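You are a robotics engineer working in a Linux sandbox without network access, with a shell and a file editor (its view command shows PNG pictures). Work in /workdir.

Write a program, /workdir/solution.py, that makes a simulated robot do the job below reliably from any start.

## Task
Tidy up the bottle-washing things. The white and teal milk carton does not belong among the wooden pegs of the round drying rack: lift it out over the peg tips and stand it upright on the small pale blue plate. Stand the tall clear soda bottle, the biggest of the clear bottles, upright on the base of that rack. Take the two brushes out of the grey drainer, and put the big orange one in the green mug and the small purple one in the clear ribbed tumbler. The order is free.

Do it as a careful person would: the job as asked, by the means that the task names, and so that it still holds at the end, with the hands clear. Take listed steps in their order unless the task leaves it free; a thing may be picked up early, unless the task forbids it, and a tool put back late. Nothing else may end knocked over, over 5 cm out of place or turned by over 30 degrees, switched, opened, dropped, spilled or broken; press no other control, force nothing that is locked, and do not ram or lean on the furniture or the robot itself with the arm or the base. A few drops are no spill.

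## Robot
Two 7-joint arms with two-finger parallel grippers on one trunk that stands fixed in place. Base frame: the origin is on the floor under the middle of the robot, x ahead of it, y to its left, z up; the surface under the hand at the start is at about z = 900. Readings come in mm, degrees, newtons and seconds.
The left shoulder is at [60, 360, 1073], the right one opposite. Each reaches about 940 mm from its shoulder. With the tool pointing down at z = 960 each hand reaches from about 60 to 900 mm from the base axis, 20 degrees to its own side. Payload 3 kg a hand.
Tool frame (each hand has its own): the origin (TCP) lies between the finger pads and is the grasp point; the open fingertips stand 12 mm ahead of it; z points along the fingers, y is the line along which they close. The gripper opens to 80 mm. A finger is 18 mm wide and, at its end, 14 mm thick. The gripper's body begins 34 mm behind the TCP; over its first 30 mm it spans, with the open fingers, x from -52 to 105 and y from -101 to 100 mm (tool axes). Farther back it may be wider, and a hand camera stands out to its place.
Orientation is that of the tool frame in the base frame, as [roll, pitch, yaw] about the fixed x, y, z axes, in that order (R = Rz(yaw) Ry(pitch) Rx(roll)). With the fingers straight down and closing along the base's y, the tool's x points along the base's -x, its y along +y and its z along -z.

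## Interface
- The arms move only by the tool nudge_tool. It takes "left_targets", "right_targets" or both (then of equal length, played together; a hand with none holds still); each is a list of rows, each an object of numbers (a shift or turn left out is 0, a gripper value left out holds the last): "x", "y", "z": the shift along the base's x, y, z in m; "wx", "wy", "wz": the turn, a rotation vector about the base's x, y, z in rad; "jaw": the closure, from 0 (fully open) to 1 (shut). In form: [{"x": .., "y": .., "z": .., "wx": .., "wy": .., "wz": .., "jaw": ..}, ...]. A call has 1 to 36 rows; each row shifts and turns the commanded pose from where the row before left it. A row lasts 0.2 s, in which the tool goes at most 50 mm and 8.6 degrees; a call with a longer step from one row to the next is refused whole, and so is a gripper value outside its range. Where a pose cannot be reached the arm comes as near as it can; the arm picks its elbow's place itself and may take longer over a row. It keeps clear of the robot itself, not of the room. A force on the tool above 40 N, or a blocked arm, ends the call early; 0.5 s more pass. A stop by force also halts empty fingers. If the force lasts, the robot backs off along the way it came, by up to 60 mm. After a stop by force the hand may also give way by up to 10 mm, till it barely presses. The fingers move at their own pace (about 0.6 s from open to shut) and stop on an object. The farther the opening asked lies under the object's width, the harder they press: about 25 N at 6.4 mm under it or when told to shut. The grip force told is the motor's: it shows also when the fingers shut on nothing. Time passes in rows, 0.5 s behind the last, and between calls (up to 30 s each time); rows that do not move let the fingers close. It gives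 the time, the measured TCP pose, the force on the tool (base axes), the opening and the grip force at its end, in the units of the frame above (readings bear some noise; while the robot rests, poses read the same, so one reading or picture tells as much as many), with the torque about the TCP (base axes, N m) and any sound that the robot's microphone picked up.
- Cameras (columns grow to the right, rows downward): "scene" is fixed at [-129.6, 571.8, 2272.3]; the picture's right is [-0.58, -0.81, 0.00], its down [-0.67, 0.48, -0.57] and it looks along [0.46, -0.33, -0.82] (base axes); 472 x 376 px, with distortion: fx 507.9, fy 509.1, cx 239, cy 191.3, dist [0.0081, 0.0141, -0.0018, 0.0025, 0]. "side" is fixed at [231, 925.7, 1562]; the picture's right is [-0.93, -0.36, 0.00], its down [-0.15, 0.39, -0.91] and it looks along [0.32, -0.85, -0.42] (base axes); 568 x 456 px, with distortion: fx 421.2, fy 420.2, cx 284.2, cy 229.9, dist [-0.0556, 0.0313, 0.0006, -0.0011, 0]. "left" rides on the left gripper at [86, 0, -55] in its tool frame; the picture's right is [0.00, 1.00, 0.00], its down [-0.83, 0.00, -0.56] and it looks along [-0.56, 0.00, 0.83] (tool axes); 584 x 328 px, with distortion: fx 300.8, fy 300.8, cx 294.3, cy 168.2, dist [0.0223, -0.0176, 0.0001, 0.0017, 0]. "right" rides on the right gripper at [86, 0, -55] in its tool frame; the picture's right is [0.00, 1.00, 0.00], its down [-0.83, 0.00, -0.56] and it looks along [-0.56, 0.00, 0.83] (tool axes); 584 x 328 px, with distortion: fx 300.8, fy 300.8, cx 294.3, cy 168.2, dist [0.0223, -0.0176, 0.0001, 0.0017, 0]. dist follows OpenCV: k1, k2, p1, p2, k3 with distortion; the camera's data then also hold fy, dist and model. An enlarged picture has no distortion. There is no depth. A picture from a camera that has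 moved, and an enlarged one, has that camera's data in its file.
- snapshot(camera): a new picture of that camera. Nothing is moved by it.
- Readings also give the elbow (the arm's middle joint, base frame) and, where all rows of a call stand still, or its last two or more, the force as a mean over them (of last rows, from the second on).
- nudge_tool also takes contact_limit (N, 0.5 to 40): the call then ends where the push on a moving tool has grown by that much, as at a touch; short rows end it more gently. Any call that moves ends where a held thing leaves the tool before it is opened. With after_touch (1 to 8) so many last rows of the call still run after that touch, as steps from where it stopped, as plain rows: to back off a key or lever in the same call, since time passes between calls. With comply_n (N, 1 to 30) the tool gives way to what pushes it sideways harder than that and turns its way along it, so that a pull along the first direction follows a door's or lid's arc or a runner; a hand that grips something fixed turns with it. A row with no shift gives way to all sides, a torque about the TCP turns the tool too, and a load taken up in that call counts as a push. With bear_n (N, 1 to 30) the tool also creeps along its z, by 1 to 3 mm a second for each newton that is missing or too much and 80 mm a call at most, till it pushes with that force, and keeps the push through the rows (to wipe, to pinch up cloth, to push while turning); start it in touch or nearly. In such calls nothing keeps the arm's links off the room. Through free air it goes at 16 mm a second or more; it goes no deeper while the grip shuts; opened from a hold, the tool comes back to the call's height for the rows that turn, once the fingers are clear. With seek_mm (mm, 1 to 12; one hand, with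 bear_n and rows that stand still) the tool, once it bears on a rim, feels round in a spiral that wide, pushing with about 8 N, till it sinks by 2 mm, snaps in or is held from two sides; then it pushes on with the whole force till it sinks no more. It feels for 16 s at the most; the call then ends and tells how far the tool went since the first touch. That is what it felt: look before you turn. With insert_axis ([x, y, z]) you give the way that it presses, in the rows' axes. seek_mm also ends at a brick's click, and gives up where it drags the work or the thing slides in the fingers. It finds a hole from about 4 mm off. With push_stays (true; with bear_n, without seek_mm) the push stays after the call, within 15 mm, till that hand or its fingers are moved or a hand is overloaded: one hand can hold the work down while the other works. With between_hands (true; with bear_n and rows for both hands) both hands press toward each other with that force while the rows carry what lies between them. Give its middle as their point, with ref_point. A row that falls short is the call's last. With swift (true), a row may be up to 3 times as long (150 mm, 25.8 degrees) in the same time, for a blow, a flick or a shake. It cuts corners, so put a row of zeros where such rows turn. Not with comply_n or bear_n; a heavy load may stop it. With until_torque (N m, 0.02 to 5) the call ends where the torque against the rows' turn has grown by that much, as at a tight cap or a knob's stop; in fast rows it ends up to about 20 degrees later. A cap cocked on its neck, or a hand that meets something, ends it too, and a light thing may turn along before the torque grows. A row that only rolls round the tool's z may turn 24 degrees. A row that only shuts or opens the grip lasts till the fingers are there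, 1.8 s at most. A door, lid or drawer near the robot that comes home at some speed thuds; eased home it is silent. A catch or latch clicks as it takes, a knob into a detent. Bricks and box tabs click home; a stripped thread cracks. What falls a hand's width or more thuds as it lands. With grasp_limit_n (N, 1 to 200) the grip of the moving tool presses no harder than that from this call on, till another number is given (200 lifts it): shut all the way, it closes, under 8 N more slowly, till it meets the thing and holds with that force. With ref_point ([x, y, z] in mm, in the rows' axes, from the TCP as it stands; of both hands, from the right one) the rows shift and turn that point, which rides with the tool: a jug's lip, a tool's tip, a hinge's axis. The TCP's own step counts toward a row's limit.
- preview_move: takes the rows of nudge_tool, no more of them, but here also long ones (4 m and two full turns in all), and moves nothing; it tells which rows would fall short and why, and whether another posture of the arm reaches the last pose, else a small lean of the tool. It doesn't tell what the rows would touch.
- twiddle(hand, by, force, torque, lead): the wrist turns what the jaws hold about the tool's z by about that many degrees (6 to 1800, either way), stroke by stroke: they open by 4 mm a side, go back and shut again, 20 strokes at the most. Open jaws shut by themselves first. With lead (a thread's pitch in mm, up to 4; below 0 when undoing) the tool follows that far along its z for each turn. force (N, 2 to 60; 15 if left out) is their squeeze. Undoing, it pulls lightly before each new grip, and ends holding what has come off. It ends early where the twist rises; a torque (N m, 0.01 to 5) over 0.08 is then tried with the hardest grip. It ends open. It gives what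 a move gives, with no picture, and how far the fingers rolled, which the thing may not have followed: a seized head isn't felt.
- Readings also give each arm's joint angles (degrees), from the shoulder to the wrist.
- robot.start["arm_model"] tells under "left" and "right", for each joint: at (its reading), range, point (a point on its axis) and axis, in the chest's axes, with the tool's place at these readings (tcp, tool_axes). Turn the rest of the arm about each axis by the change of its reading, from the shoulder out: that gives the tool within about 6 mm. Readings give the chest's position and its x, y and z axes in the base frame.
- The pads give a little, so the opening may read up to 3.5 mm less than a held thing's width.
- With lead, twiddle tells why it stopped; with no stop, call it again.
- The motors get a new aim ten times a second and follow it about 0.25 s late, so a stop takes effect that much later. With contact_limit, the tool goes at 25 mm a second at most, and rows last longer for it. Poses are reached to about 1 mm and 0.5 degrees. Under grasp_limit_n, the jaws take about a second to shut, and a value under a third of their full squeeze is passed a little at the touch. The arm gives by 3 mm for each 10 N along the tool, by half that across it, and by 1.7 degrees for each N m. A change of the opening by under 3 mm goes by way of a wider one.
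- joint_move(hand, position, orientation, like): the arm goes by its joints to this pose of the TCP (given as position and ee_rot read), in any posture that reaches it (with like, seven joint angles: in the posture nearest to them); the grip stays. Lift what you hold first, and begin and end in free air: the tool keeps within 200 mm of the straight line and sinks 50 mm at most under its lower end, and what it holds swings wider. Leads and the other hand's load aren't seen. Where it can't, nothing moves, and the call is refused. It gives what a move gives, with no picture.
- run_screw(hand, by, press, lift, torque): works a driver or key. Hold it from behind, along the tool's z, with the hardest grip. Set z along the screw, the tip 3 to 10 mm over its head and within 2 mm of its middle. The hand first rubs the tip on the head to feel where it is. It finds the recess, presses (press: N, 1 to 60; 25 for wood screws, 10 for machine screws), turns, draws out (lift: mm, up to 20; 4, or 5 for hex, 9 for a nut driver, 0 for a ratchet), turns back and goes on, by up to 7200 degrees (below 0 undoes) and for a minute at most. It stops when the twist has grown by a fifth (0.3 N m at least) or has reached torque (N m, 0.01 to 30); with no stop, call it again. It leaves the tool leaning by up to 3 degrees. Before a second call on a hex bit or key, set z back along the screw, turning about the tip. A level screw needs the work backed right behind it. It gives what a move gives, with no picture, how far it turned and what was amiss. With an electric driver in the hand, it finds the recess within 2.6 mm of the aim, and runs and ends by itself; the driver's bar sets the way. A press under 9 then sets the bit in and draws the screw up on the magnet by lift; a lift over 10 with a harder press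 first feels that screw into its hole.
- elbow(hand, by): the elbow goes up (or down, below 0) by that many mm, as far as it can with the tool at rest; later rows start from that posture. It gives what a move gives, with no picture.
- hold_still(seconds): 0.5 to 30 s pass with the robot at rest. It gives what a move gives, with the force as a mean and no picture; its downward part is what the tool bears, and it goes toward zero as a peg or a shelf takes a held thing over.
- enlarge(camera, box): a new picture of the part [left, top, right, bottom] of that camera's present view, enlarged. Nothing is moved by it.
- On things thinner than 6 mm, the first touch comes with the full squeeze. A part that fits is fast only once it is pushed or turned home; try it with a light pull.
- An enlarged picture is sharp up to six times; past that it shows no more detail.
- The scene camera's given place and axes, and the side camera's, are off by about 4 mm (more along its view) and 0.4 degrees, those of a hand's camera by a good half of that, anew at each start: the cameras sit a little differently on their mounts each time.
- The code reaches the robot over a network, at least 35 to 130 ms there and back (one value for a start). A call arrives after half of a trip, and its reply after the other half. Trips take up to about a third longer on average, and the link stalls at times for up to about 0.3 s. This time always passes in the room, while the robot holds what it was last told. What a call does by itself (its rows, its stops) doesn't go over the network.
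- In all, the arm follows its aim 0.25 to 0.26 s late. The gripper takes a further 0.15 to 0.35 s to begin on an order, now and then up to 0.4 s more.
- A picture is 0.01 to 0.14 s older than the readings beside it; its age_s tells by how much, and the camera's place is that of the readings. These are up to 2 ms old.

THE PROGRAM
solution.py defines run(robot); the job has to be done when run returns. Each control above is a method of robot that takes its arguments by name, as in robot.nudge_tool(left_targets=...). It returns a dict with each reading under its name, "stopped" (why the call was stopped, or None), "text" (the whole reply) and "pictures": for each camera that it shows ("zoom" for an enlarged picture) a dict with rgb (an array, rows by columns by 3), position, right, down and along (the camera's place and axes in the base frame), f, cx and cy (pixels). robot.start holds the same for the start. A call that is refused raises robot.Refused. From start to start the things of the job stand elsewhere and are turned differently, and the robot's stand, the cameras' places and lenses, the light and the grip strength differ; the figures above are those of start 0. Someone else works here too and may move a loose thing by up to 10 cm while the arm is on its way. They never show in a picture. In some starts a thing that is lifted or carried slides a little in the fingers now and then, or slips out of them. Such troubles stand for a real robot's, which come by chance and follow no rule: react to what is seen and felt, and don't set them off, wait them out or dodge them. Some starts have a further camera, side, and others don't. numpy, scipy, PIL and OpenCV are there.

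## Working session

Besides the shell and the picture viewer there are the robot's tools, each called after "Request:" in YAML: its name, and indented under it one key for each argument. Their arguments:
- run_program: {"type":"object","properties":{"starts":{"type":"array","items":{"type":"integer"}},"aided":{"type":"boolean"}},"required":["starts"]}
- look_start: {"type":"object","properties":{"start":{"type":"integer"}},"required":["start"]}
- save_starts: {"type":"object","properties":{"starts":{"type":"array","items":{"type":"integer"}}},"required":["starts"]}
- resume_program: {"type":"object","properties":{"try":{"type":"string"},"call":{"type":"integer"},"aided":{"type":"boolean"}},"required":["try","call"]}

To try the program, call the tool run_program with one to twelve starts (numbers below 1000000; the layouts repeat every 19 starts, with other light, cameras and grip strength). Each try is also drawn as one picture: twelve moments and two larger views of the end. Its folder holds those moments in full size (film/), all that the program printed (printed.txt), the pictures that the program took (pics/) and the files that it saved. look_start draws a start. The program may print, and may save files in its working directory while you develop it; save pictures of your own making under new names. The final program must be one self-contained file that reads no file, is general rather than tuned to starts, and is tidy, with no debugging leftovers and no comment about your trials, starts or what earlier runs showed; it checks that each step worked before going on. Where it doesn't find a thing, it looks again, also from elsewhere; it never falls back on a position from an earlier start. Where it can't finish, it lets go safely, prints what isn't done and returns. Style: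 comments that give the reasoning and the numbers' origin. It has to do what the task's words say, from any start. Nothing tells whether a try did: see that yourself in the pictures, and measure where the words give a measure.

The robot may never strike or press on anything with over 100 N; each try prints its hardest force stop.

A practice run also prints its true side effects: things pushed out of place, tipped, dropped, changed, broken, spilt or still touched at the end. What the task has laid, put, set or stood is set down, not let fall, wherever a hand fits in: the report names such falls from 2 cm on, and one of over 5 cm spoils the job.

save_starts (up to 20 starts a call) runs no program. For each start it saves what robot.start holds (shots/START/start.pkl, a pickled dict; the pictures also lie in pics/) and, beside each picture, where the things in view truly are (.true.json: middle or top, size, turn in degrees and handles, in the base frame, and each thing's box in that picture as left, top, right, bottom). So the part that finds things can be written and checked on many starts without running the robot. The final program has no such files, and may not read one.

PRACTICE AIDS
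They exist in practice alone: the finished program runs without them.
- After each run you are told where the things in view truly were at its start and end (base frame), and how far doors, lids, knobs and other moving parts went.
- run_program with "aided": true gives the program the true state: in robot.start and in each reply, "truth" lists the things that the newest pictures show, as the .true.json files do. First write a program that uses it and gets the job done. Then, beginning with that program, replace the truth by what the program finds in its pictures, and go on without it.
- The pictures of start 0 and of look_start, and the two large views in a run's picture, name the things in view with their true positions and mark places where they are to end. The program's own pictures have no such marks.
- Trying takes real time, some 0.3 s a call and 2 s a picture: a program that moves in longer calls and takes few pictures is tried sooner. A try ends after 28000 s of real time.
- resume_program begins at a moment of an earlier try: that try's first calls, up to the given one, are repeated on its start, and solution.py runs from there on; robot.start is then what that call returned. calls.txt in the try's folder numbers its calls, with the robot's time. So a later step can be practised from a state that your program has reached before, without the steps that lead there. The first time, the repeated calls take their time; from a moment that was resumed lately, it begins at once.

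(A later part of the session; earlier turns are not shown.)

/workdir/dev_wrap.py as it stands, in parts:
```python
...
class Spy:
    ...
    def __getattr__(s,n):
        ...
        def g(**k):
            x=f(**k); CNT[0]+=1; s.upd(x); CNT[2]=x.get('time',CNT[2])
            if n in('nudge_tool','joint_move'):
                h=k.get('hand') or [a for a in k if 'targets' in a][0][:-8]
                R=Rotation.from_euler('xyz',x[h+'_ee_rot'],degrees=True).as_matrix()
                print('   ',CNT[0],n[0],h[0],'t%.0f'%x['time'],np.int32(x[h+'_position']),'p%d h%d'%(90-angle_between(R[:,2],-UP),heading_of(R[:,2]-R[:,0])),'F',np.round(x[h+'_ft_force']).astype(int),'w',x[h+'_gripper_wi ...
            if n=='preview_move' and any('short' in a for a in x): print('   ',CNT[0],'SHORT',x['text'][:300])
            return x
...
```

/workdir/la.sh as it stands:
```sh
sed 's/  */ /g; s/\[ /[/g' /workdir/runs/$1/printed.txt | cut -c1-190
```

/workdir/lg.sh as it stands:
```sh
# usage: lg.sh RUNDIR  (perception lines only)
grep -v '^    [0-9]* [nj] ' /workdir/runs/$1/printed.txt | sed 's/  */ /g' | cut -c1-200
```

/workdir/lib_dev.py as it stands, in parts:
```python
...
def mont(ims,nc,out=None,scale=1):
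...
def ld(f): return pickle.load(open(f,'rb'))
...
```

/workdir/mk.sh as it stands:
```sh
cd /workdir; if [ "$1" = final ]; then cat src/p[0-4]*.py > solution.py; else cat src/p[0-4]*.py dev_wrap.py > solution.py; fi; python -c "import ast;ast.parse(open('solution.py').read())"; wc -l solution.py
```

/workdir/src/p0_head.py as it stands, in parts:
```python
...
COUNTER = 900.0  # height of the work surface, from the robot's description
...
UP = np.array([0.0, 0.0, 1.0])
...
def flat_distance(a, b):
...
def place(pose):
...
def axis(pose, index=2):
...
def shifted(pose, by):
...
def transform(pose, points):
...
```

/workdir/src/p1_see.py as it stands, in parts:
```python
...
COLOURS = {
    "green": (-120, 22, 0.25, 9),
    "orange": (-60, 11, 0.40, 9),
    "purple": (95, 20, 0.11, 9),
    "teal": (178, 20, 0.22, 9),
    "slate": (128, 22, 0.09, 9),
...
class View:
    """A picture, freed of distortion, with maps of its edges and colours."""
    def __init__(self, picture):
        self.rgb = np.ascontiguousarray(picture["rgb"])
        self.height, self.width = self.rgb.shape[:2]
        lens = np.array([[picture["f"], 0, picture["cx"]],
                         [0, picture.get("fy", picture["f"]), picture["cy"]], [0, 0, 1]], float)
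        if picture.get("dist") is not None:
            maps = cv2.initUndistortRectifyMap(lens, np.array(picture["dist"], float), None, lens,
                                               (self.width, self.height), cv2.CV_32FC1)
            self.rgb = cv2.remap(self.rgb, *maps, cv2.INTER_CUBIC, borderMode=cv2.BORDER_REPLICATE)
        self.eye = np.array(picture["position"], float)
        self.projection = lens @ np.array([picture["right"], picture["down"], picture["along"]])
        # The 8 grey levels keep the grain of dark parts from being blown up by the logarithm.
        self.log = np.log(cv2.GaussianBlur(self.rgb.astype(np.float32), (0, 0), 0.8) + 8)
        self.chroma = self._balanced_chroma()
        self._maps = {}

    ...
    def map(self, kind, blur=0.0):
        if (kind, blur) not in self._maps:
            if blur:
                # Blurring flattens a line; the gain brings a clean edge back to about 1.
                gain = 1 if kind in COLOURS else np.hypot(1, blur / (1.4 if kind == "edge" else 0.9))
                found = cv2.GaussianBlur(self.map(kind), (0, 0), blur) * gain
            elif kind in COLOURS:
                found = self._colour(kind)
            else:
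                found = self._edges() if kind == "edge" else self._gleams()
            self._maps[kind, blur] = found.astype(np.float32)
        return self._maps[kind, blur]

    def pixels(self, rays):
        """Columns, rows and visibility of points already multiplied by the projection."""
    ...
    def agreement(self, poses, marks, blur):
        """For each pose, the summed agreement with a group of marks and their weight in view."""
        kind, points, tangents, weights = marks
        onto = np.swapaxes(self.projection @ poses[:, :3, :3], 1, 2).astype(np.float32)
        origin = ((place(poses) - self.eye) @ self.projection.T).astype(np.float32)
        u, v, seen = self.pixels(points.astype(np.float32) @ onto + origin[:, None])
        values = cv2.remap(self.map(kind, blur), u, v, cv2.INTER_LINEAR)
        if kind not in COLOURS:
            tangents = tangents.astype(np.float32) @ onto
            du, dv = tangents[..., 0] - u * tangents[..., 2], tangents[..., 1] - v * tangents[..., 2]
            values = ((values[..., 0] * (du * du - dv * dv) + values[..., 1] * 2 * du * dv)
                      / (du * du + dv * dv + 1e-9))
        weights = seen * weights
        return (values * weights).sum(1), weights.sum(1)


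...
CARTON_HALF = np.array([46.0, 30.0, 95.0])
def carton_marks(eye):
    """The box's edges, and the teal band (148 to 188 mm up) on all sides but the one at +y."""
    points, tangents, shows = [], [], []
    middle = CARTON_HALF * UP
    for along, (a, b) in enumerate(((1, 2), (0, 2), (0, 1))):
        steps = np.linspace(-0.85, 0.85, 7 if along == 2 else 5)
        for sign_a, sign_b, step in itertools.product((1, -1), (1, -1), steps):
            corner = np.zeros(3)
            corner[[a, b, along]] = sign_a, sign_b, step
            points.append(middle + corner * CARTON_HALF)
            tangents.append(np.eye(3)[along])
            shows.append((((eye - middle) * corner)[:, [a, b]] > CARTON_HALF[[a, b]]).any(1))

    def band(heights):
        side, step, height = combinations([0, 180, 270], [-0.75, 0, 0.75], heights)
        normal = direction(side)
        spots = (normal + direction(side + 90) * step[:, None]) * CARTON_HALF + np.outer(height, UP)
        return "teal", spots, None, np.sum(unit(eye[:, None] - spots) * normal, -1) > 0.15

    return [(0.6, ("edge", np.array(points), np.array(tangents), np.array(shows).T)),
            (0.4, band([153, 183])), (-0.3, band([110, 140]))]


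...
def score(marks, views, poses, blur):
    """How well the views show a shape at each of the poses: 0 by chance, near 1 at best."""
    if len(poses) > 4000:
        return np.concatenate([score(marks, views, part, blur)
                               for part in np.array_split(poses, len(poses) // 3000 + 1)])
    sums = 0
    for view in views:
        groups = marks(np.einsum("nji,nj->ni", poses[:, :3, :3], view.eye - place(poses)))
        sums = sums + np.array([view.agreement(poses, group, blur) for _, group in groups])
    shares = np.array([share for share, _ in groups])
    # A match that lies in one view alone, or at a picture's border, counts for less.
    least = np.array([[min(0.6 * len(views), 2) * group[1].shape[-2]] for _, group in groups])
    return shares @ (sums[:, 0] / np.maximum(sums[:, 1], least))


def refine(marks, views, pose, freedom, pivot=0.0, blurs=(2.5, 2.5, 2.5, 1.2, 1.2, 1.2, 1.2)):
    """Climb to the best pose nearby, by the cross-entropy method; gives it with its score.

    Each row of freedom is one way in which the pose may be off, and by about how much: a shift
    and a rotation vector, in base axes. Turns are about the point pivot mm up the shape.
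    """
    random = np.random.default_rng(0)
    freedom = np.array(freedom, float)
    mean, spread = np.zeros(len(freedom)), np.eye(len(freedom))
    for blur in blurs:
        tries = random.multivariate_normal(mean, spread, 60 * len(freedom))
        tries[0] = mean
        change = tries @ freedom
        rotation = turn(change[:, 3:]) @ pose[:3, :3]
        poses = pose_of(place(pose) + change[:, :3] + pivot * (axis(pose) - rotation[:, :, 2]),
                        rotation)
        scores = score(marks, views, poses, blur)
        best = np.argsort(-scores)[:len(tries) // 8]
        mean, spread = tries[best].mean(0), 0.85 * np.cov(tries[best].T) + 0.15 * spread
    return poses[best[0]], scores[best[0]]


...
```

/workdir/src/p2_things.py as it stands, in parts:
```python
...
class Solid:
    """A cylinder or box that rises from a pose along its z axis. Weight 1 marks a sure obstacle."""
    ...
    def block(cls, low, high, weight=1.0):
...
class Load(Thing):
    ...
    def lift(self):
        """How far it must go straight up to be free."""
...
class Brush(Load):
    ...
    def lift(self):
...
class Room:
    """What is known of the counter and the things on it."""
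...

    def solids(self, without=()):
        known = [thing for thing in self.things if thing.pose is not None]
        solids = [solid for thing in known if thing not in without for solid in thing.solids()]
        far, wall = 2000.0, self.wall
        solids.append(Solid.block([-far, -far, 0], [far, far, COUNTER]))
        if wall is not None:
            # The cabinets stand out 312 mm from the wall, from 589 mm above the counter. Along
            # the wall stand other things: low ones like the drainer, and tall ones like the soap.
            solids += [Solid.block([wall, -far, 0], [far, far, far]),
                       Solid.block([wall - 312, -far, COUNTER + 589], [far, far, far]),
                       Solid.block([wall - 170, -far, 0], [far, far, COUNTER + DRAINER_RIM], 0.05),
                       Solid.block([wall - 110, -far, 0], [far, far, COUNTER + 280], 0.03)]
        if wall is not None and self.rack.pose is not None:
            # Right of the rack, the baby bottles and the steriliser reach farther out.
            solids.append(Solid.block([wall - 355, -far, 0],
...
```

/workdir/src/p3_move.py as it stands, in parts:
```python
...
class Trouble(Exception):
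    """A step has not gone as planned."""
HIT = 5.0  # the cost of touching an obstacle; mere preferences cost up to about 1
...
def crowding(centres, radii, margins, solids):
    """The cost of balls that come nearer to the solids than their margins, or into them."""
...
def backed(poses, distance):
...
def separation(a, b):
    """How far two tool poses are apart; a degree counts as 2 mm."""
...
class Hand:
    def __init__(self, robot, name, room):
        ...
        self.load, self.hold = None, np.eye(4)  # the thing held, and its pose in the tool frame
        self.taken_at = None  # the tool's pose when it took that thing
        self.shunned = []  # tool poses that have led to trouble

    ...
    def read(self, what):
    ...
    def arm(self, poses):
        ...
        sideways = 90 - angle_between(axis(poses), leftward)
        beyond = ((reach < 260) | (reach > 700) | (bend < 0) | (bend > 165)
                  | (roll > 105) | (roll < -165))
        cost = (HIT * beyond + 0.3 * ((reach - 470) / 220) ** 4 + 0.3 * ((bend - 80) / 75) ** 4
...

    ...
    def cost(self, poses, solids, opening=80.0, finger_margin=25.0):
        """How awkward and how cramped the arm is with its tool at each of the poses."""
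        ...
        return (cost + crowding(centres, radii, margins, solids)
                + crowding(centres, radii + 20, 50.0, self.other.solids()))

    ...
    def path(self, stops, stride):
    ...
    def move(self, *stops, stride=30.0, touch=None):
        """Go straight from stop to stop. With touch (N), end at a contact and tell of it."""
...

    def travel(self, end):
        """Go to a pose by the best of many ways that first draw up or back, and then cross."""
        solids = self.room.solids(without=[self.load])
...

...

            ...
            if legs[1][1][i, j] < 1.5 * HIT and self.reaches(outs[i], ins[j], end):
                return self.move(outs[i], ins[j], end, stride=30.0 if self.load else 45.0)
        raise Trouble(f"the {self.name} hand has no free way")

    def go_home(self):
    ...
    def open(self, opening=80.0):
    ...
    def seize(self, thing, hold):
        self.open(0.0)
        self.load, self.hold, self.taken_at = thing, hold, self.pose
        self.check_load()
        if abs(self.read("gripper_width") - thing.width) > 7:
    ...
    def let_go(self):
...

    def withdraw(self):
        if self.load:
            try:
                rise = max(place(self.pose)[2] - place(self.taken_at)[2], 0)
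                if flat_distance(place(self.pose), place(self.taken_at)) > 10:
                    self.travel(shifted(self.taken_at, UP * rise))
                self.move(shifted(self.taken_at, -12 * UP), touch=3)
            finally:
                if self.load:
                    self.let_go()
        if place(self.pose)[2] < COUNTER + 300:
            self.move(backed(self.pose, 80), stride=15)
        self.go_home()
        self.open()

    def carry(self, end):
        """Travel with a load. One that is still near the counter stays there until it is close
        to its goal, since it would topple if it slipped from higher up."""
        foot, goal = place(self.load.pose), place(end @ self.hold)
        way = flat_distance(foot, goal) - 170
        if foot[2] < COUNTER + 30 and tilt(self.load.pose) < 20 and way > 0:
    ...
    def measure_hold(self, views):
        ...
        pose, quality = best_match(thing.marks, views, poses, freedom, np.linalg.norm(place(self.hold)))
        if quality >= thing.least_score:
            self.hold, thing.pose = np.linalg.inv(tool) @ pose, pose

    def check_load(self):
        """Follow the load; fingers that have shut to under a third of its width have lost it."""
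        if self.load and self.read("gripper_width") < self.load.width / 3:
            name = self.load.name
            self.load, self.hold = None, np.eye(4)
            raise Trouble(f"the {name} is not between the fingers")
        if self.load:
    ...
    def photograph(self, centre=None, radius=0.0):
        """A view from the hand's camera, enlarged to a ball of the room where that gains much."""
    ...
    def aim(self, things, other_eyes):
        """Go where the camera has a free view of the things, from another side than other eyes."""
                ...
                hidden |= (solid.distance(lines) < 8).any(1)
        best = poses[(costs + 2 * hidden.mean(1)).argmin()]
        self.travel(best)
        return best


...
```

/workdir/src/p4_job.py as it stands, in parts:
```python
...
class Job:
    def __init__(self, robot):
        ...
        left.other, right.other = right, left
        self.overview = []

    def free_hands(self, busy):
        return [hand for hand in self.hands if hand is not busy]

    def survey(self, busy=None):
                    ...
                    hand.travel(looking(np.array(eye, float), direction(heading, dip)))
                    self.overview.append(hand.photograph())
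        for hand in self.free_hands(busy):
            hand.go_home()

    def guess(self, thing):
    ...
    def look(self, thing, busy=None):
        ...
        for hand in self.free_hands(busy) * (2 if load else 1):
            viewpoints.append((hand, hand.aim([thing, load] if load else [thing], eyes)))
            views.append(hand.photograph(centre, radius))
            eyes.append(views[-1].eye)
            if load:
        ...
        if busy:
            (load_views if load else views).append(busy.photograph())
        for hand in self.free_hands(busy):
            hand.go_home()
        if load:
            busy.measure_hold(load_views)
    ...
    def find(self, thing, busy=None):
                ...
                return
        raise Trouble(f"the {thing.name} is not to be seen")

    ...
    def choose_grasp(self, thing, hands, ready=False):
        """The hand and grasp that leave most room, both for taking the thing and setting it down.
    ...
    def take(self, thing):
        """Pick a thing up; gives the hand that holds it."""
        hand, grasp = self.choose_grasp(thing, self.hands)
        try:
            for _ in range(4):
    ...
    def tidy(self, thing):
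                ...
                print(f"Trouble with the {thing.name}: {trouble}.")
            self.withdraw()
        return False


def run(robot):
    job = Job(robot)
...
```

View /workdir/runs/012_start13/film.png

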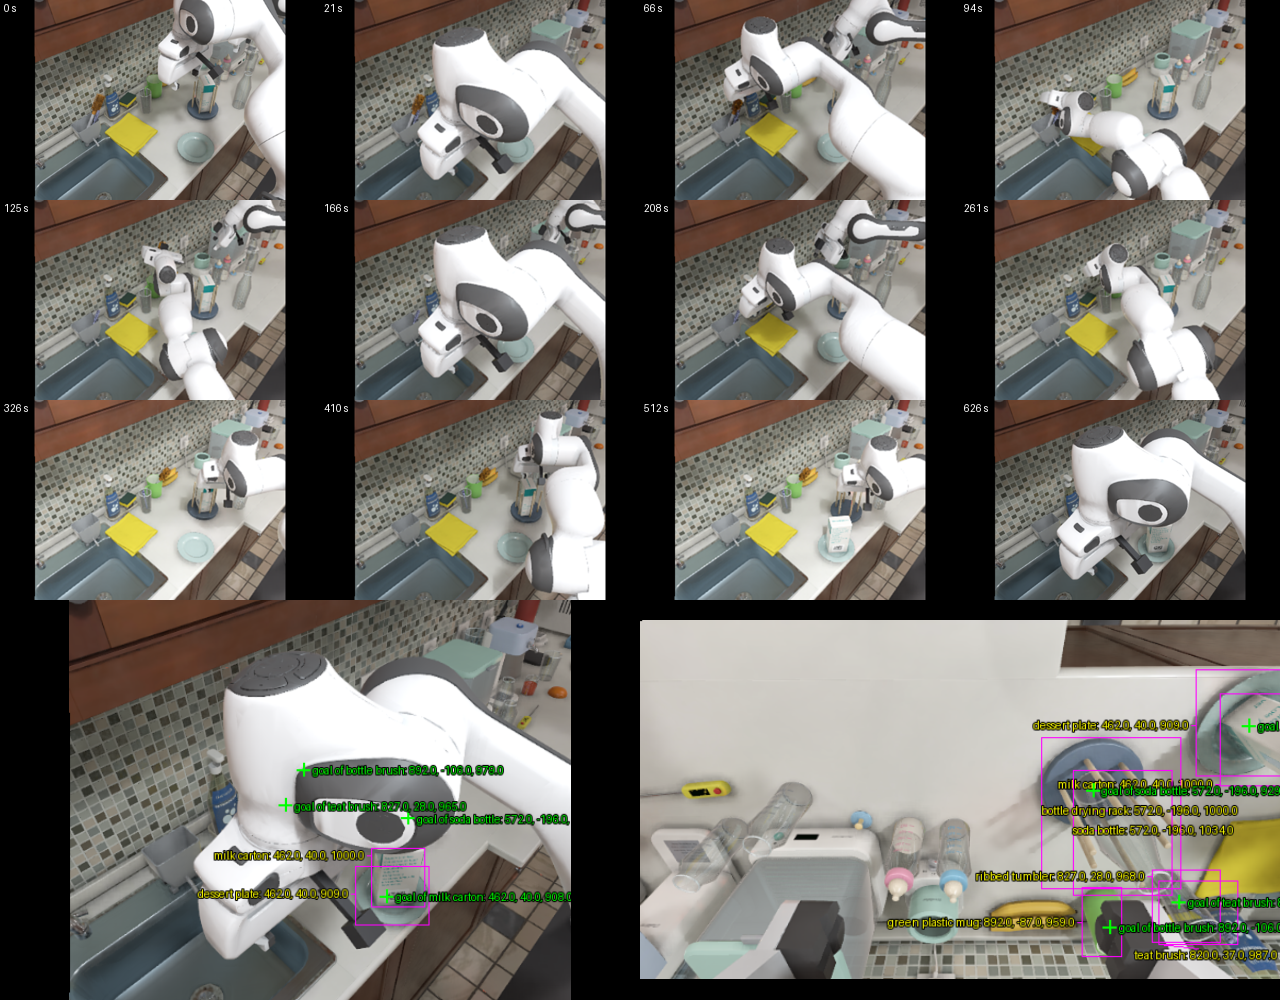

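```bash
cd /workdir && sh la.sh 012_start0 | awk '/purple brush done/{f=1} f' | head -90; sh lg.sh 012_start0 | grep -v true | head -26
```

```text
purple brush done
 172 n l t272 [122 313 1263] p79 h-35 F [0 0 0] w 79.9 q [-9 -89 2 142 11 118 -38] 
 175 n r t275 [207 -114 1263] p79 h59 F [0 0 0] w 80.1 q [40 -56 10 137 10 87 -13] 
 178 n l t278 [349 428 1369] p89 h0 F [1 1 -1] w 79.9 q [-24 -37 5 108 4 109 -18] 
 180 n r t281 [351 -431 1370] p89 h0 F [0 0 1] w 80.1 q [14 -39 -14 108 -9 110 0] 
 look 23 plate 0.73 err [-6 -2 0] tilt 0/0 0.2s 
 182 n l t285 [352 55 1295] p79 h-47 F [1 0 0] w 79.9 q [-6 -39 34 116 25 87 -23] 
 185 n r t288 [356 -256 1292] p79 h47 F [0 -1 0] w 80.1 q [32 -48 -9 129 -2 88 -22] 
 188 n l t291 [350 433 1371] p89 h0 F [0 -1 0] w 79.9 q [-25 -37 6 107 4 109 -19] 
 190 n r t294 [349 -428 1372] p89 h0 F [1 0 0] w 80.1 q [14 -39 -14 107 -9 110 0] 
 look 24 milk carton 0.50 err [-6 -4 0] tilt 0/0 1.0s 
 192 n r t299 [492 -103 1164] p89 h-41 F [0 0 0] w 80.1 q [13 -11 16 116 3 74 69] 
 194 n l t303 [467 146 1255] p69 h-84 F [0 1 0] w 79.9 q [4 -24 12 119 25 77 -71] 
 198 n l t306 [349 430 1371] p89 h0 F [-1 0 0] w 79.9 q [-24 -37 5 108 3 109 -18] 
 look 25 milk carton 0.45 err [0 4 0] tilt 0/0 1.0s 
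 199 n r t309 [492 -103 1164] p89 h-41 F [0 0 1] w 74.2 q [13 -11 16 116 3 74 69] 
 200 n r t310 [493 -91 1151] p89 h-34 F [0 0 0] w 74.2 q [14 -9 16 117 2 72 64] 
 201 n r t313 [493 -89 1092] p89 h-34 F [0 0 0] w 74.2 q [14 -7 17 123 2 63 64] 
 202 n r t315 [493 -89 1092] p89 h-34 F [0 0 1] w 60.7 q [14 -7 17 123 2 63 64] 
 true milk carton [499 -96 1215] -36 3
 203 n r t318 [493 -89 1290] p89 h-35 F [1 0 -11] w 60.4 q [13 -7 16 93 1 93 65] 
 true milk carton [353 137 1036] 61 5
 205 n r t324 [349 131 1112] p89 h60 F [0 0 -10] w 60.4 q [30 2 29 109 -1 68 0] 
 207 n l t327 [187 261 1244] p79 h-35 F [0 0 -1] w 79.9 q [-6 -82 11 145 19 107 -32] 
 211 n l t331 [458 321 1245] p79 h-120 F [1 0 0] w 79.9 q [18 -25 -13 117 3 91 -113] 
 216 n l t336 [349 430 1373] p89 h0 F [1 0 1] w 79.9 q [-15 -37 1 107 0 109 -14] 
 hold 26 milk carton 0.35 before err [1 3 2] tilt 0/5 after err [-2 1 -3] tilt 5/5 foot shift [13 0 4]
 look 27 plate 0.58 err [0 7 0] tilt 0/0 0.2s 
 true milk carton [362 149 1038] 61 0
 217 n r t339 [356 138 1113] p84 h60 F [-1 -1 -9] w 60.4 q [30 1 29 112 0 61 -1] 
 true milk carton [362 149 1007] 61 1
 218 n r t341 [356 138 1083] p84 h61 F [0 0 -9] w 60.4 q [30 2 29 115 0 56 -1] stopped in row 8 (right hand): the force on the tool changed by as much as was asked; the commanded pose now li
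 true milk carton [360 139 1000] 59 0
 219 n r t342 [356 138 1083] p84 h61 F [0 0 0] w 74.3 q [30 2 29 115 0 56 -1] 
 220 n l t343 [348 430 1373] p89 h0 F [0 -1 0] w 79.9 q [-15 -37 1 107 0 109 -14] 
 221 n r t345 [354 129 1162] p84 h61 F [0 0 -1] w 74.3 q [29 -2 28 108 2 67 -3] 
 223 n r t349 [347 -429 1372] p89 h0 F [-1 0 0] w 74.3 q [4 -38 -9 107 -6 110 -5] 
 224 n r t350 [347 -429 1372] p89 h0 F [0 0 0] w 80.0 q [4 -38 -9 107 -6 110 -5] 
 226 n l t354 [122 324 1262] p79 h-35 F [0 1 0] w 79.9 q [-1 -89 1 143 8 117 -32] 
 229 n r t357 [217 -104 1261] p79 h59 F [0 0 0] w 80.0 q [30 -55 15 136 15 87 -18] 
 232 n l t360 [349 428 1373] p90 h0 F [0 -1 0] w 79.9 q [-15 -37 1 107 0 109 -14] 
 234 n r t363 [346 -428 1373] p89 h0 F [0 1 0] w 80.0 q [4 -38 -9 107 -6 110 -5] 
 look 28 plate 0.60 err [-6 -1 0] tilt 0/0 0.2s 
 236 n l t366 [281 209 1227] p89 h-36 F [1 0 0] w 79.9 q [3 -56 17 138 15 95 -21] 
 239 n r t370 [298 -50 1280] p79 h71 F [0 -1 0] w 80.0 q [33 -36 11 124 11 82 -29] 
 242 n l t373 [347 430 1374] p89 h0 F [0 0 0] w 79.9 q [-14 -37 0 107 0 109 -14] 
 244 n r t377 [347 -428 1372] p90 h0 F [0 0 -1] w 80.0 q [4 -38 -9 108 -6 109 -5] 
 look 29 milk carton 0.30 err [-3 -2 4] tilt 0/0 0.9s 
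milk carton done
 246 n l t381 [357 59 1274] p79 h-48 F [-1 0 0] w 79.9 q [4 -36 28 120 19 81 -19] 
 249 n r t384 [359 -255 1275] p79 h47 F [0 0 1] w 80.0 q [22 -48 -4 132 2 85 -28] 
 252 n l t388 [350 430 1371] p89 h0 F [-1 0 1] w 79.9 q [-15 -37 0 107 0 109 -14] 
 254 n r t390 [349 -429 1373] p89 h0 F [0 0 0] w 80.0 q [4 -38 -9 107 -6 109 -4] 
 look 30 drying rack 0.71 err [-2 -1 0] tilt 0/0 0.6s 
 256 n l t396 [322 -197 1253] p69 h-72 F [1 0 0] w 79.9 q [2 -5 58 101 8 61 -12] 
 259 n r t398 [307 -478 1238] p89 h24 F [0 0 1] w 80.0 q [9 -55 -19 136 -15 97 -28] 
 262 n l t403 [349 427 1371] p89 h0 F [0 1 0] w 79.9 q [-15 -37 1 108 0 109 -14] 
 264 n r t405 [350 -430 1373] p89 h0 F [1 -1 -1] w 80.0 q [4 -38 -9 107 -6 109 -5] 
 look 31 soda bottle 0.53 err [-3 0 0] tilt 0/0 0.3s 
 266 n r t408 [399 -435 1182] p89 h-14 F [-1 0 0] w 80.0 q [0 -39 -9 137 -6 81 8] 
 268 n l t413 [427 -184 1249] p69 h-96 F [0 1 0] w 79.9 q [17 10 38 87 7 69 -42] 
 272 n l t417 [351 427 1372] p89 h0 F [-1 -1 0] w 79.9 q [-16 -37 2 107 1 109 -14] 
 look 32 soda bottle 0.64 err [-3 1 0] tilt 0/0 0.3s 
 273 n r t418 [399 -435 1182] p89 h-14 F [0 0 0] w 80.0 q [0 -39 -9 137 -6 81 8] 
 274 n r t419 [400 -436 1171] p89 h-15 F [-1 1 -1] w 80.0 q [0 -39 -10 139 -6 79 8] 
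 275 n r t423 [402 -437 1109] p89 h-14 F [0 0 0] w 80.0 q [0 -38 -11 147 -7 69 8] 
 276 n r t424 [402 -437 1109] p89 h-14 F [0 0 0] w 40.1 q [0 -38 -11 147 -7 69 8] 
 true soda bottle [404 -438 1027] 84 0
 277 n r t425 [402 -438 1124] p89 h-14 F [0 0 -1] w 40.1 q [0 -38 -10 146 -6 71 8] 
 true soda bottle [451 -263 1027] 83 0
 279 n r t428 [450 -262 1123] p89 h-15 F [0 0 -1] w 40.1 q [8 -27 4 138 2 68 27] 
 true soda bottle [500 -95 1237] 134 0
 281 n r t434 [498 -95 1333] p89 h35 F [0 0 -2] w 40.1 q [20 -4 10 84 0 99 -4] 
 283 n l t437 [328 92 1355] p68 h-48 F [0 0 0] w 79.9 q [3 -45 22 118 24 85 -24] 
 287 n l t440 [471 153 1354] p69 h-83 F [0 0 0] w 79.9 q [9 -20 7 101 21 90 -66] 
 292 n l t444 [351 430 1372] p89 h0 F [-1 0 0] w 79.9 q [-17 -37 2 107 1 109 -15] 
 hold 33 soda bottle 0.45 before err [-1 0 -2] tilt 0/0 after err [-1 1 -3] tilt 1/0 foot shift [-1 0 1]
 look 34 drying rack 0.70 err [-1 0 0] tilt 0/0 0.5s 
 293 n r t446 [499 -95 1334] p89 h35 F [0 0 -1] w 40.1 q [20 -3 10 83 1 100 -4] 
 true soda bottle [500 -96 1061] 134 0
 294 n r t454 [499 -97 1157] p89 h35 F [0 -2 -1] w 40.1 q [19 -8 10 115 2 73 -5] 
 true soda bottle [501 -97 1035] 134 0
 295 n r t456 [499 -97 1131] p89 h35 F [1 0 1] w 40.1 q [19 -8 10 119 2 69 -5] stopped in row 7 (right hand): the force on the tool changed by as much as was asked; the commanded pose now li
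 296 n r t457 [499 -97 1131] p89 h35 F [0 -1 0] w 79.7 q [19 -8 10 119 2 69 -5] 
 297 n l t458 [351 430 1372] p89 h0 F [0 0 -1] w 79.9 q [-17 -37 2 107 1 109 -15] 
 298 n r t460 [499 -98 1211] p89 h35 F [0 0 0] w 79.7 q [19 -9 10 108 2 81 -5] 
 300 n r t463 [350 -428 1373] p89 h0 F [0 0 0] w 79.7 q [3 -37 -8 107 -5 110 -5] 
 301 n r t464 [351 -428 1373] p89 h0 F [0 0 0] w 79.7 q [3 -37 -8 107 -5 110 -5] 
 303 n l t467 [181 256 1391] p68 h-47 F [0 -1 0] w 79.9 q [1 -69 4 122 19 110 -34] 
 306 n r t470 [329 -220 1275] p79 h35 F [0 0 0] w 79.7 q [18 -51 4 134 6 86 -14] 
 guess 1 drying rack 0.50 err [-2 1 0] tilt 0/0 2.0s 
 guess 2 plate 0.85 err [-3 -2 0] tilt 0/0 1.5s 
 guess 3 mug 0.52 err [-4 0 0] tilt 0/0 1.5s 
 guess 4 milk carton 0.55 err [-5 0 0] tilt 0/0 2.4s 
 guess 5 soda bottle 0.60 err [-3 2 0] tilt 0/0 1.9s 
 guess 6 tumbler 0.40 err [-4 -1 0] tilt 0/0 2.0s 
 guess 7 orange brush 0.63 err [ 14 -12 7] tilt 38/38 4.3s 
 guess 8 purple brush 0.61 err [-5 -1 3] tilt 38/35 4.2s 
 look 9 mug 0.83 err [-4 0 0] tilt 0/0 0.3s 
 look 10 orange brush 0.72 err [ 6 -5 0] tilt 35/38 1.4s 
 look 11 orange brush 0.79 err [ 6 -5 -4] tilt 33/38 1.5s 
 hold 12 orange brush 0.60 before err [ 4 -7 0] tilt 24/25 after err [-1 1 1] tilt 24/25 foot shift [ 10 0 -18]
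 look 13 mug 0.77 err [-3 1 0] tilt 0/0 0.2s 
 look 14 mug 0.72 err [-4 0 0] tilt 0/0 0.2s 
 look 15 orange brush 0.76 err [-1 -3 -1] tilt 31/32 1.4s 
orange brush done
 look 16 tumbler 0.54 err [-4 -1 0] tilt 0/0 0.3s 
 look 17 purple brush 0.77 err [-4 -2 5] tilt 37/35 1.2s 
 look 18 purple brush 0.76 err [-7 0 1] tilt 36/35 1.0s 
 hold 19 purple brush 0.69 before err [-7 2 1] tilt 12/12 after err [-4 0 -2] tilt 12/12 foot shift [-6 0 8]
 look 20 tumbler 0.49 err [-5 -1 0] tilt 0/0 0.3s 
 look 21 tumbler 0.45 err [-5 -1 0] tilt 0/0 0.3s 
 look 22 purple brush 0.78 err [-5 -3 4] tilt 19/17 1.1s 
purple brush done
 look 23 plate 0.73 err [-6 -2 0] tilt 0/0 0.2s 
 look 24 milk carton 0.50 err [-6 -4 0] tilt 0/0 1.0s 
```

```bash
cd /workdir && cat > show.py <<'E'
import sys,glob
from lib_dev import ld,mont
exec(''.join(open(f).read() for f in sorted(glob.glob('/workdir/src/p[0-3]*.py'))))
def draw(d,pose=None):
    th=[t for t in Room().things if t.name==d['name']][0]; ims=[]
    pose=d['pose'] if pose is None else pose
    for p in d['pics']:
        v=View(p); im=v.rgb.copy()
        if pose is not None:
            for w,(k,pts,_,wt) in th.marks((pose[:3,:3].T@(v.eye-place(pose)))[None]):
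                pts=pts.reshape(-1,3); wt=np.broadcast_to(wt,(1,len(pts)))[0]
                u,x,s=v.pixels((transform(pose,pts)-v.eye)@v.projection.T)
                for a,b,c in zip(u,x,s*wt):
                    if c and w>0: cv2.circle(im,(int(a),int(b)),1,(255,0,0) if k not in COLOURS else (0,0,255),-1)
        ims.append(im[::-1,::-1])
    return ims
if __name__=='__main__':
    ims=[]
    for a in sys.argv[1:]:
        r,n=a.split(':'); ims+=draw(ld(f'/workdir/runs/{r}/s{int(n):02d}.pkl'))
    mont(ims,3 if len(ims)>4 or len(ims)==3 else 2,scale=0.85 if len(ims)>4 else 1)
E
python show.py 012_start0:29 012_start0:25 012_start0:11 012_start0:26 012_start13:38
```

```text
(no output)
```

View /workdir/v/m.png

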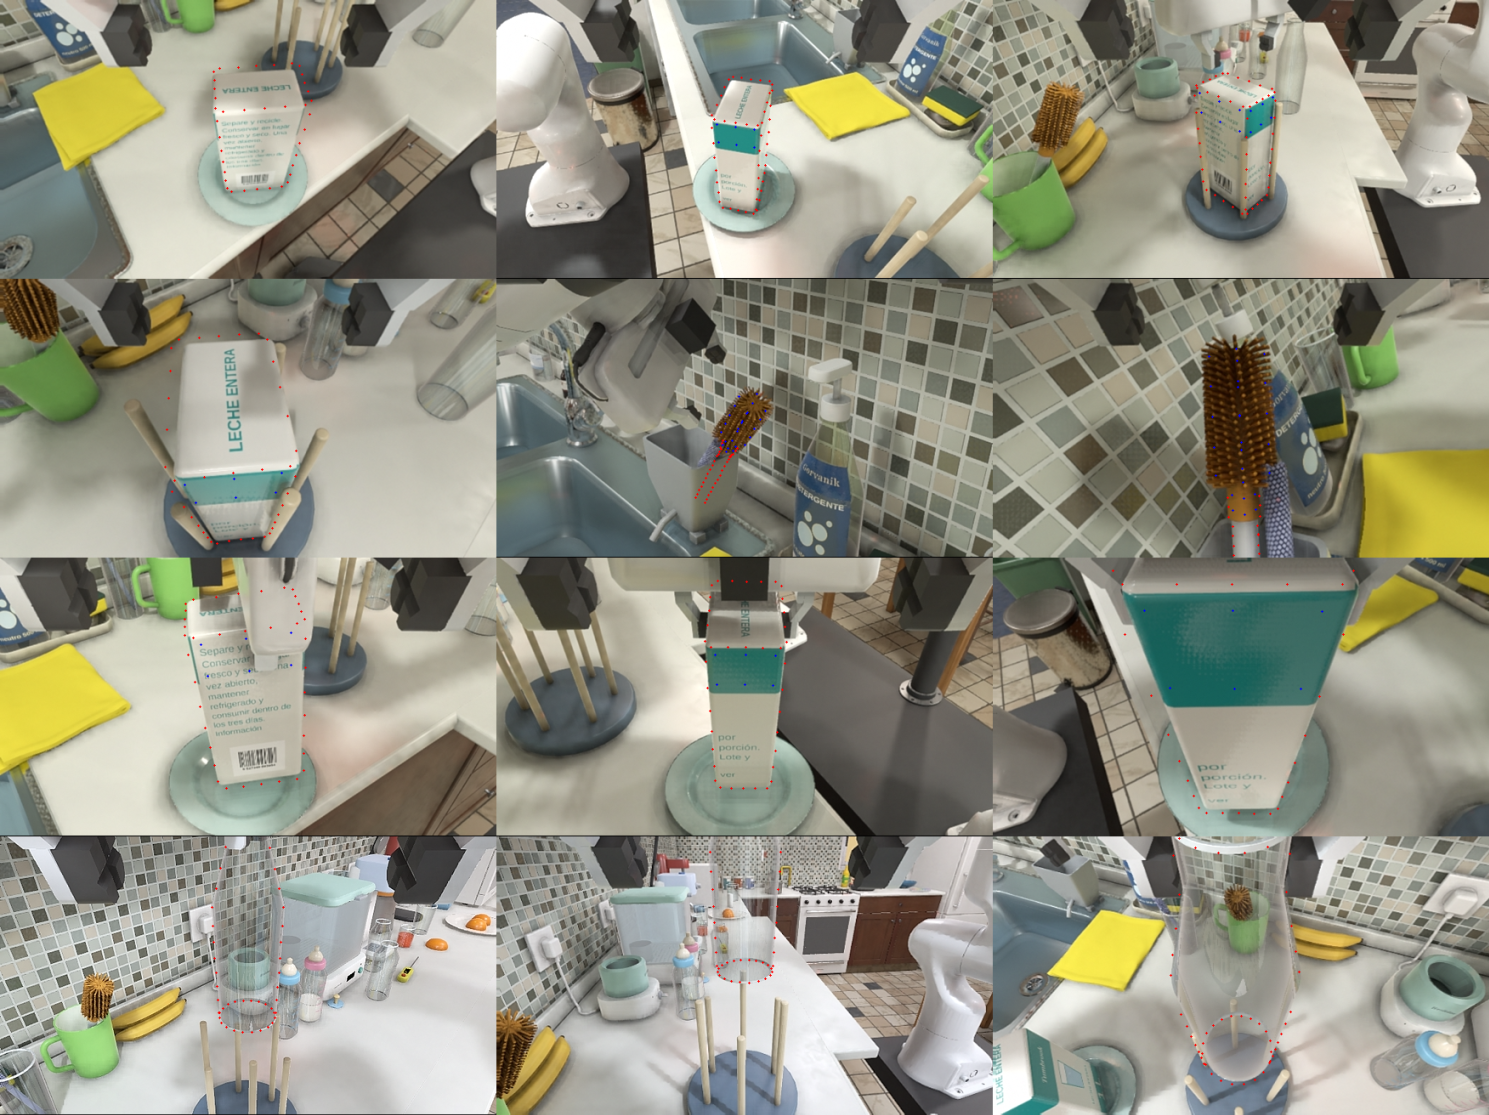

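```bash
cd /workdir && cat > ed.py <<'E'
def edit(name,*pairs):
    import glob
    p=glob.glob(f'/workdir/src/{name}*.py')[0]; s=open(p).read()
    for a,b in zip(pairs[::2],pairs[1::2]):
        if isinstance(a,tuple):
            i=s.index(a[0]); j=s.index(a[1],i) if a[1] else len(s); s=s[:i]+b+s[j:]
        else:
            assert s.count(a)==1,(s.count(a),a); s=s.replace(a,b)
    open(p,'w').write(s)
E
python - <<'E'
import sys; sys.path.insert(0,'/workdir')
from ed import edit
edit('p1',
'''                found = cv2.GaussianBlur(self.map(kind), (0, 0), blur) * gain
''','''                found = np.clip(cv2.GaussianBlur(self.map(kind), (0, 0), blur) * gain, -1, 1)
''',
'''        weights = seen * weights
        return (values * weights).sum(1), weights.sum(1)''','''        weights = np.broadcast_to(weights, seen.shape)
        return (values * weights * seen).sum(1), (weights * seen).sum(1), weights.sum(1)''',
'''For each pose, the summed agreement with a group of marks and their weight in view.''','''For each pose, the summed agreement with marks, their weight in view and in all.''',
('    sums = 0\n','def refine'),'''    sums = 0
    for view in views:
        groups = marks(np.einsum("nji,nj->ni", poses[:, :3, :3], view.eye - place(poses)))
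        # A near view is blurred more, so that it forgives the same error in mm as a far one.
        nearness = view.focal / np.linalg.norm(view.eye - place(poses[0]) - 150 * axis(poses[0]))
        sums = sums + np.array([view.agreement(poses, group, blur * np.clip(round(nearness), 1, 2))
                                for _, group in groups])
    # A match that lies in one view alone, or at a picture's border, counts for less.
    least = min(0.6, 2 / len(views)) * sums[:, 2] + 1
    return np.array([share for share, _ in groups]) @ (sums[:, 0] / np.maximum(sums[:, 1], least))


''',
'''        self.eye = np.array(picture["position"], float)''','''        self.eye, self.focal = np.array(picture["position"], float), picture["f"]''',
'''            points.append(middle + corner * CARTON_HALF)''','''            points.append(middle + corner * (CARTON_HALF - 1.2))  # the edges are rounded''')
edit('p3',
('    def withdraw(self):','    def carry'),'''    def withdraw(self):
        """Go home with empty fingers; a load is first set down at its refuge."""
        if self.load:
            try:
                above, end = self.refuge
                if flat_distance(place(self.pose), place(end)) > 10:
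                    self.travel(above)
                self.move(shifted(end, -12 * UP), touch=3)
            finally:
                if self.load:
                    self.let_go()
        # Backing along the fingers is the one way that cannot drag what stands between them.
        clear = backed(self.pose, 80)
        if place(self.pose)[2] < COUNTER + 300 and self.cost(clear, self.room.fixtures()) < HIT:
            self.move(clear, stride=15)
        self.go_home()
        if self.read("gripper_width") < 75:
            self.open()

''',
'''        self.load, self.hold, self.taken_at = thing, hold, self.pose
''','''        self.load, self.hold = thing, hold
        self.refuge = shifted(self.pose, UP * thing.lift()), self.pose
''',
'''        self.taken_at = None  # the tool's pose when it took that thing''','''        self.refuge = None  # tool poses above and at a place where the load can be left''',
'''            name = self.load.name
            self.load, self.hold = None, np.eye(4)
            raise Trouble(f"the {name} is not between the fingers")''','''            lost, self.load, self.hold = self.load, None, np.eye(4)
            lost.pose = shifted(lost.pose, UP * (COUNTER - place(lost.pose)[2]))
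            raise Trouble(f"the {lost.name} is not between the fingers")''',
'''        best = poses[(costs + 2 * hidden.mean(1)).argmin()]
        self.travel(best)
        return best
''','''        costs += 2 * hidden.mean(1)
        for _ in range(6):
            best = poses[costs.argmin()]
            way = self.way_to(best)
            if way:
                return self.move(*way, stride=45.0)
            costs += HIT * (separation(poses, best) < 120)
''',
'''    def travel(self, end):
        """Go to a pose by the best of many ways that first draw up or back, and then cross."""''','''    def way_to(self, end):
        """The stops of the best of many ways that draw up or back and then cross, if one is free."""''',
'''                return self.move(outs[i], ins[j], end, stride=30.0 if self.load else 45.0)
        raise Trouble(f"the {self.name} hand has no free way")
''','''                return outs[i], ins[j], end
        return None

    def travel(self, end):
        way = self.way_to(end)
        if not way:
            raise Trouble(f"the {self.name} hand has no free way")
        self.move(*way, stride=30.0 if self.load else 45.0)
''',
'''        beyond = ((reach < 260) | (reach > 700) | (bend < 0) | (bend > 165)
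                  | (roll > 105) | (roll < -165))''','''        beyond = ((reach < 260) | (reach > 700) | (bend < 0) | (bend > 165)
                  | (roll > 105) | (roll < -165) | (flat_distance(behind, self.shoulder) < 130))''',
'''crowding(centres, radii + 20, 50.0, self.other.solids())''','''crowding(centres, radii + 35, 60.0, self.other.solids())''')
edit('p2',
('    def solids(self, without=()):','        if wall is not None:'),'''    def solids(self, without=()):
        known = [thing for thing in self.things if thing.pose is not None and thing not in without]
        return self.fixtures() + [solid for thing in known for solid in thing.solids()]

    def fixtures(self):
        far, wall = 2000.0, self.wall
        solids = [Solid.block([-far, -far, 0], [far, far, COUNTER])]
''')
edit('p4',
'''            viewpoints.append((hand, hand.aim([thing, load] if load else [thing], eyes)))
''','''            hand.aim([thing, load] if load else [thing], eyes)
            viewpoints.append((hand, hand.pose))
''',
'''            (load_views if load else views).append(busy.photograph())
        for hand in self.free_hands(busy):
            hand.go_home()
''','''            busy.other.go_home()
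            (load_views if load else views).append(busy.photograph())
''',
'''        if quality >= thing.least_score:
            thing.pose = pose
''','''        if quality >= thing.least_score:
            if load and flat_distance(place(pose), place(thing.pose)) < 12:
                # The goal has not moved, so the earlier view of it, without the load, counts too.
                pose = shifted(pose, (place(thing.pose) - place(pose)) / 2)
            thing.pose = pose
''',
'''        self.overview = []
        for name, eye''','''        self.overview = []
        for hand in self.free_hands(busy):
            hand.go_home()
        for name, eye''',
'''                    self.overview.append(hand.photograph())
        for hand in self.free_hands(busy):
            hand.go_home()
''','''                    self.overview.append(hand.photograph())
''',
'''        raise Trouble(f"the {thing.name} is not to be seen")''','''        thing.pose = None
        raise Trouble(f"the {thing.name} is not to be seen")''',
'''        hand, grasp = self.choose_grasp(thing, self.hands)
''','''        self.withdraw()
        hand, grasp = self.choose_grasp(thing, self.hands)
''',
'''            self.withdraw()
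        return False
''','''            self.withdraw()
            if thing.pose is None or thing.goal.pose is None:
                break
        return False
''')
E
sed -i "s/x\['stopped'\] or ''/(x['stopped'] or '')[20:70]/" dev_wrap.py; sh mk.sh
```

```text
1293 solution.py
```

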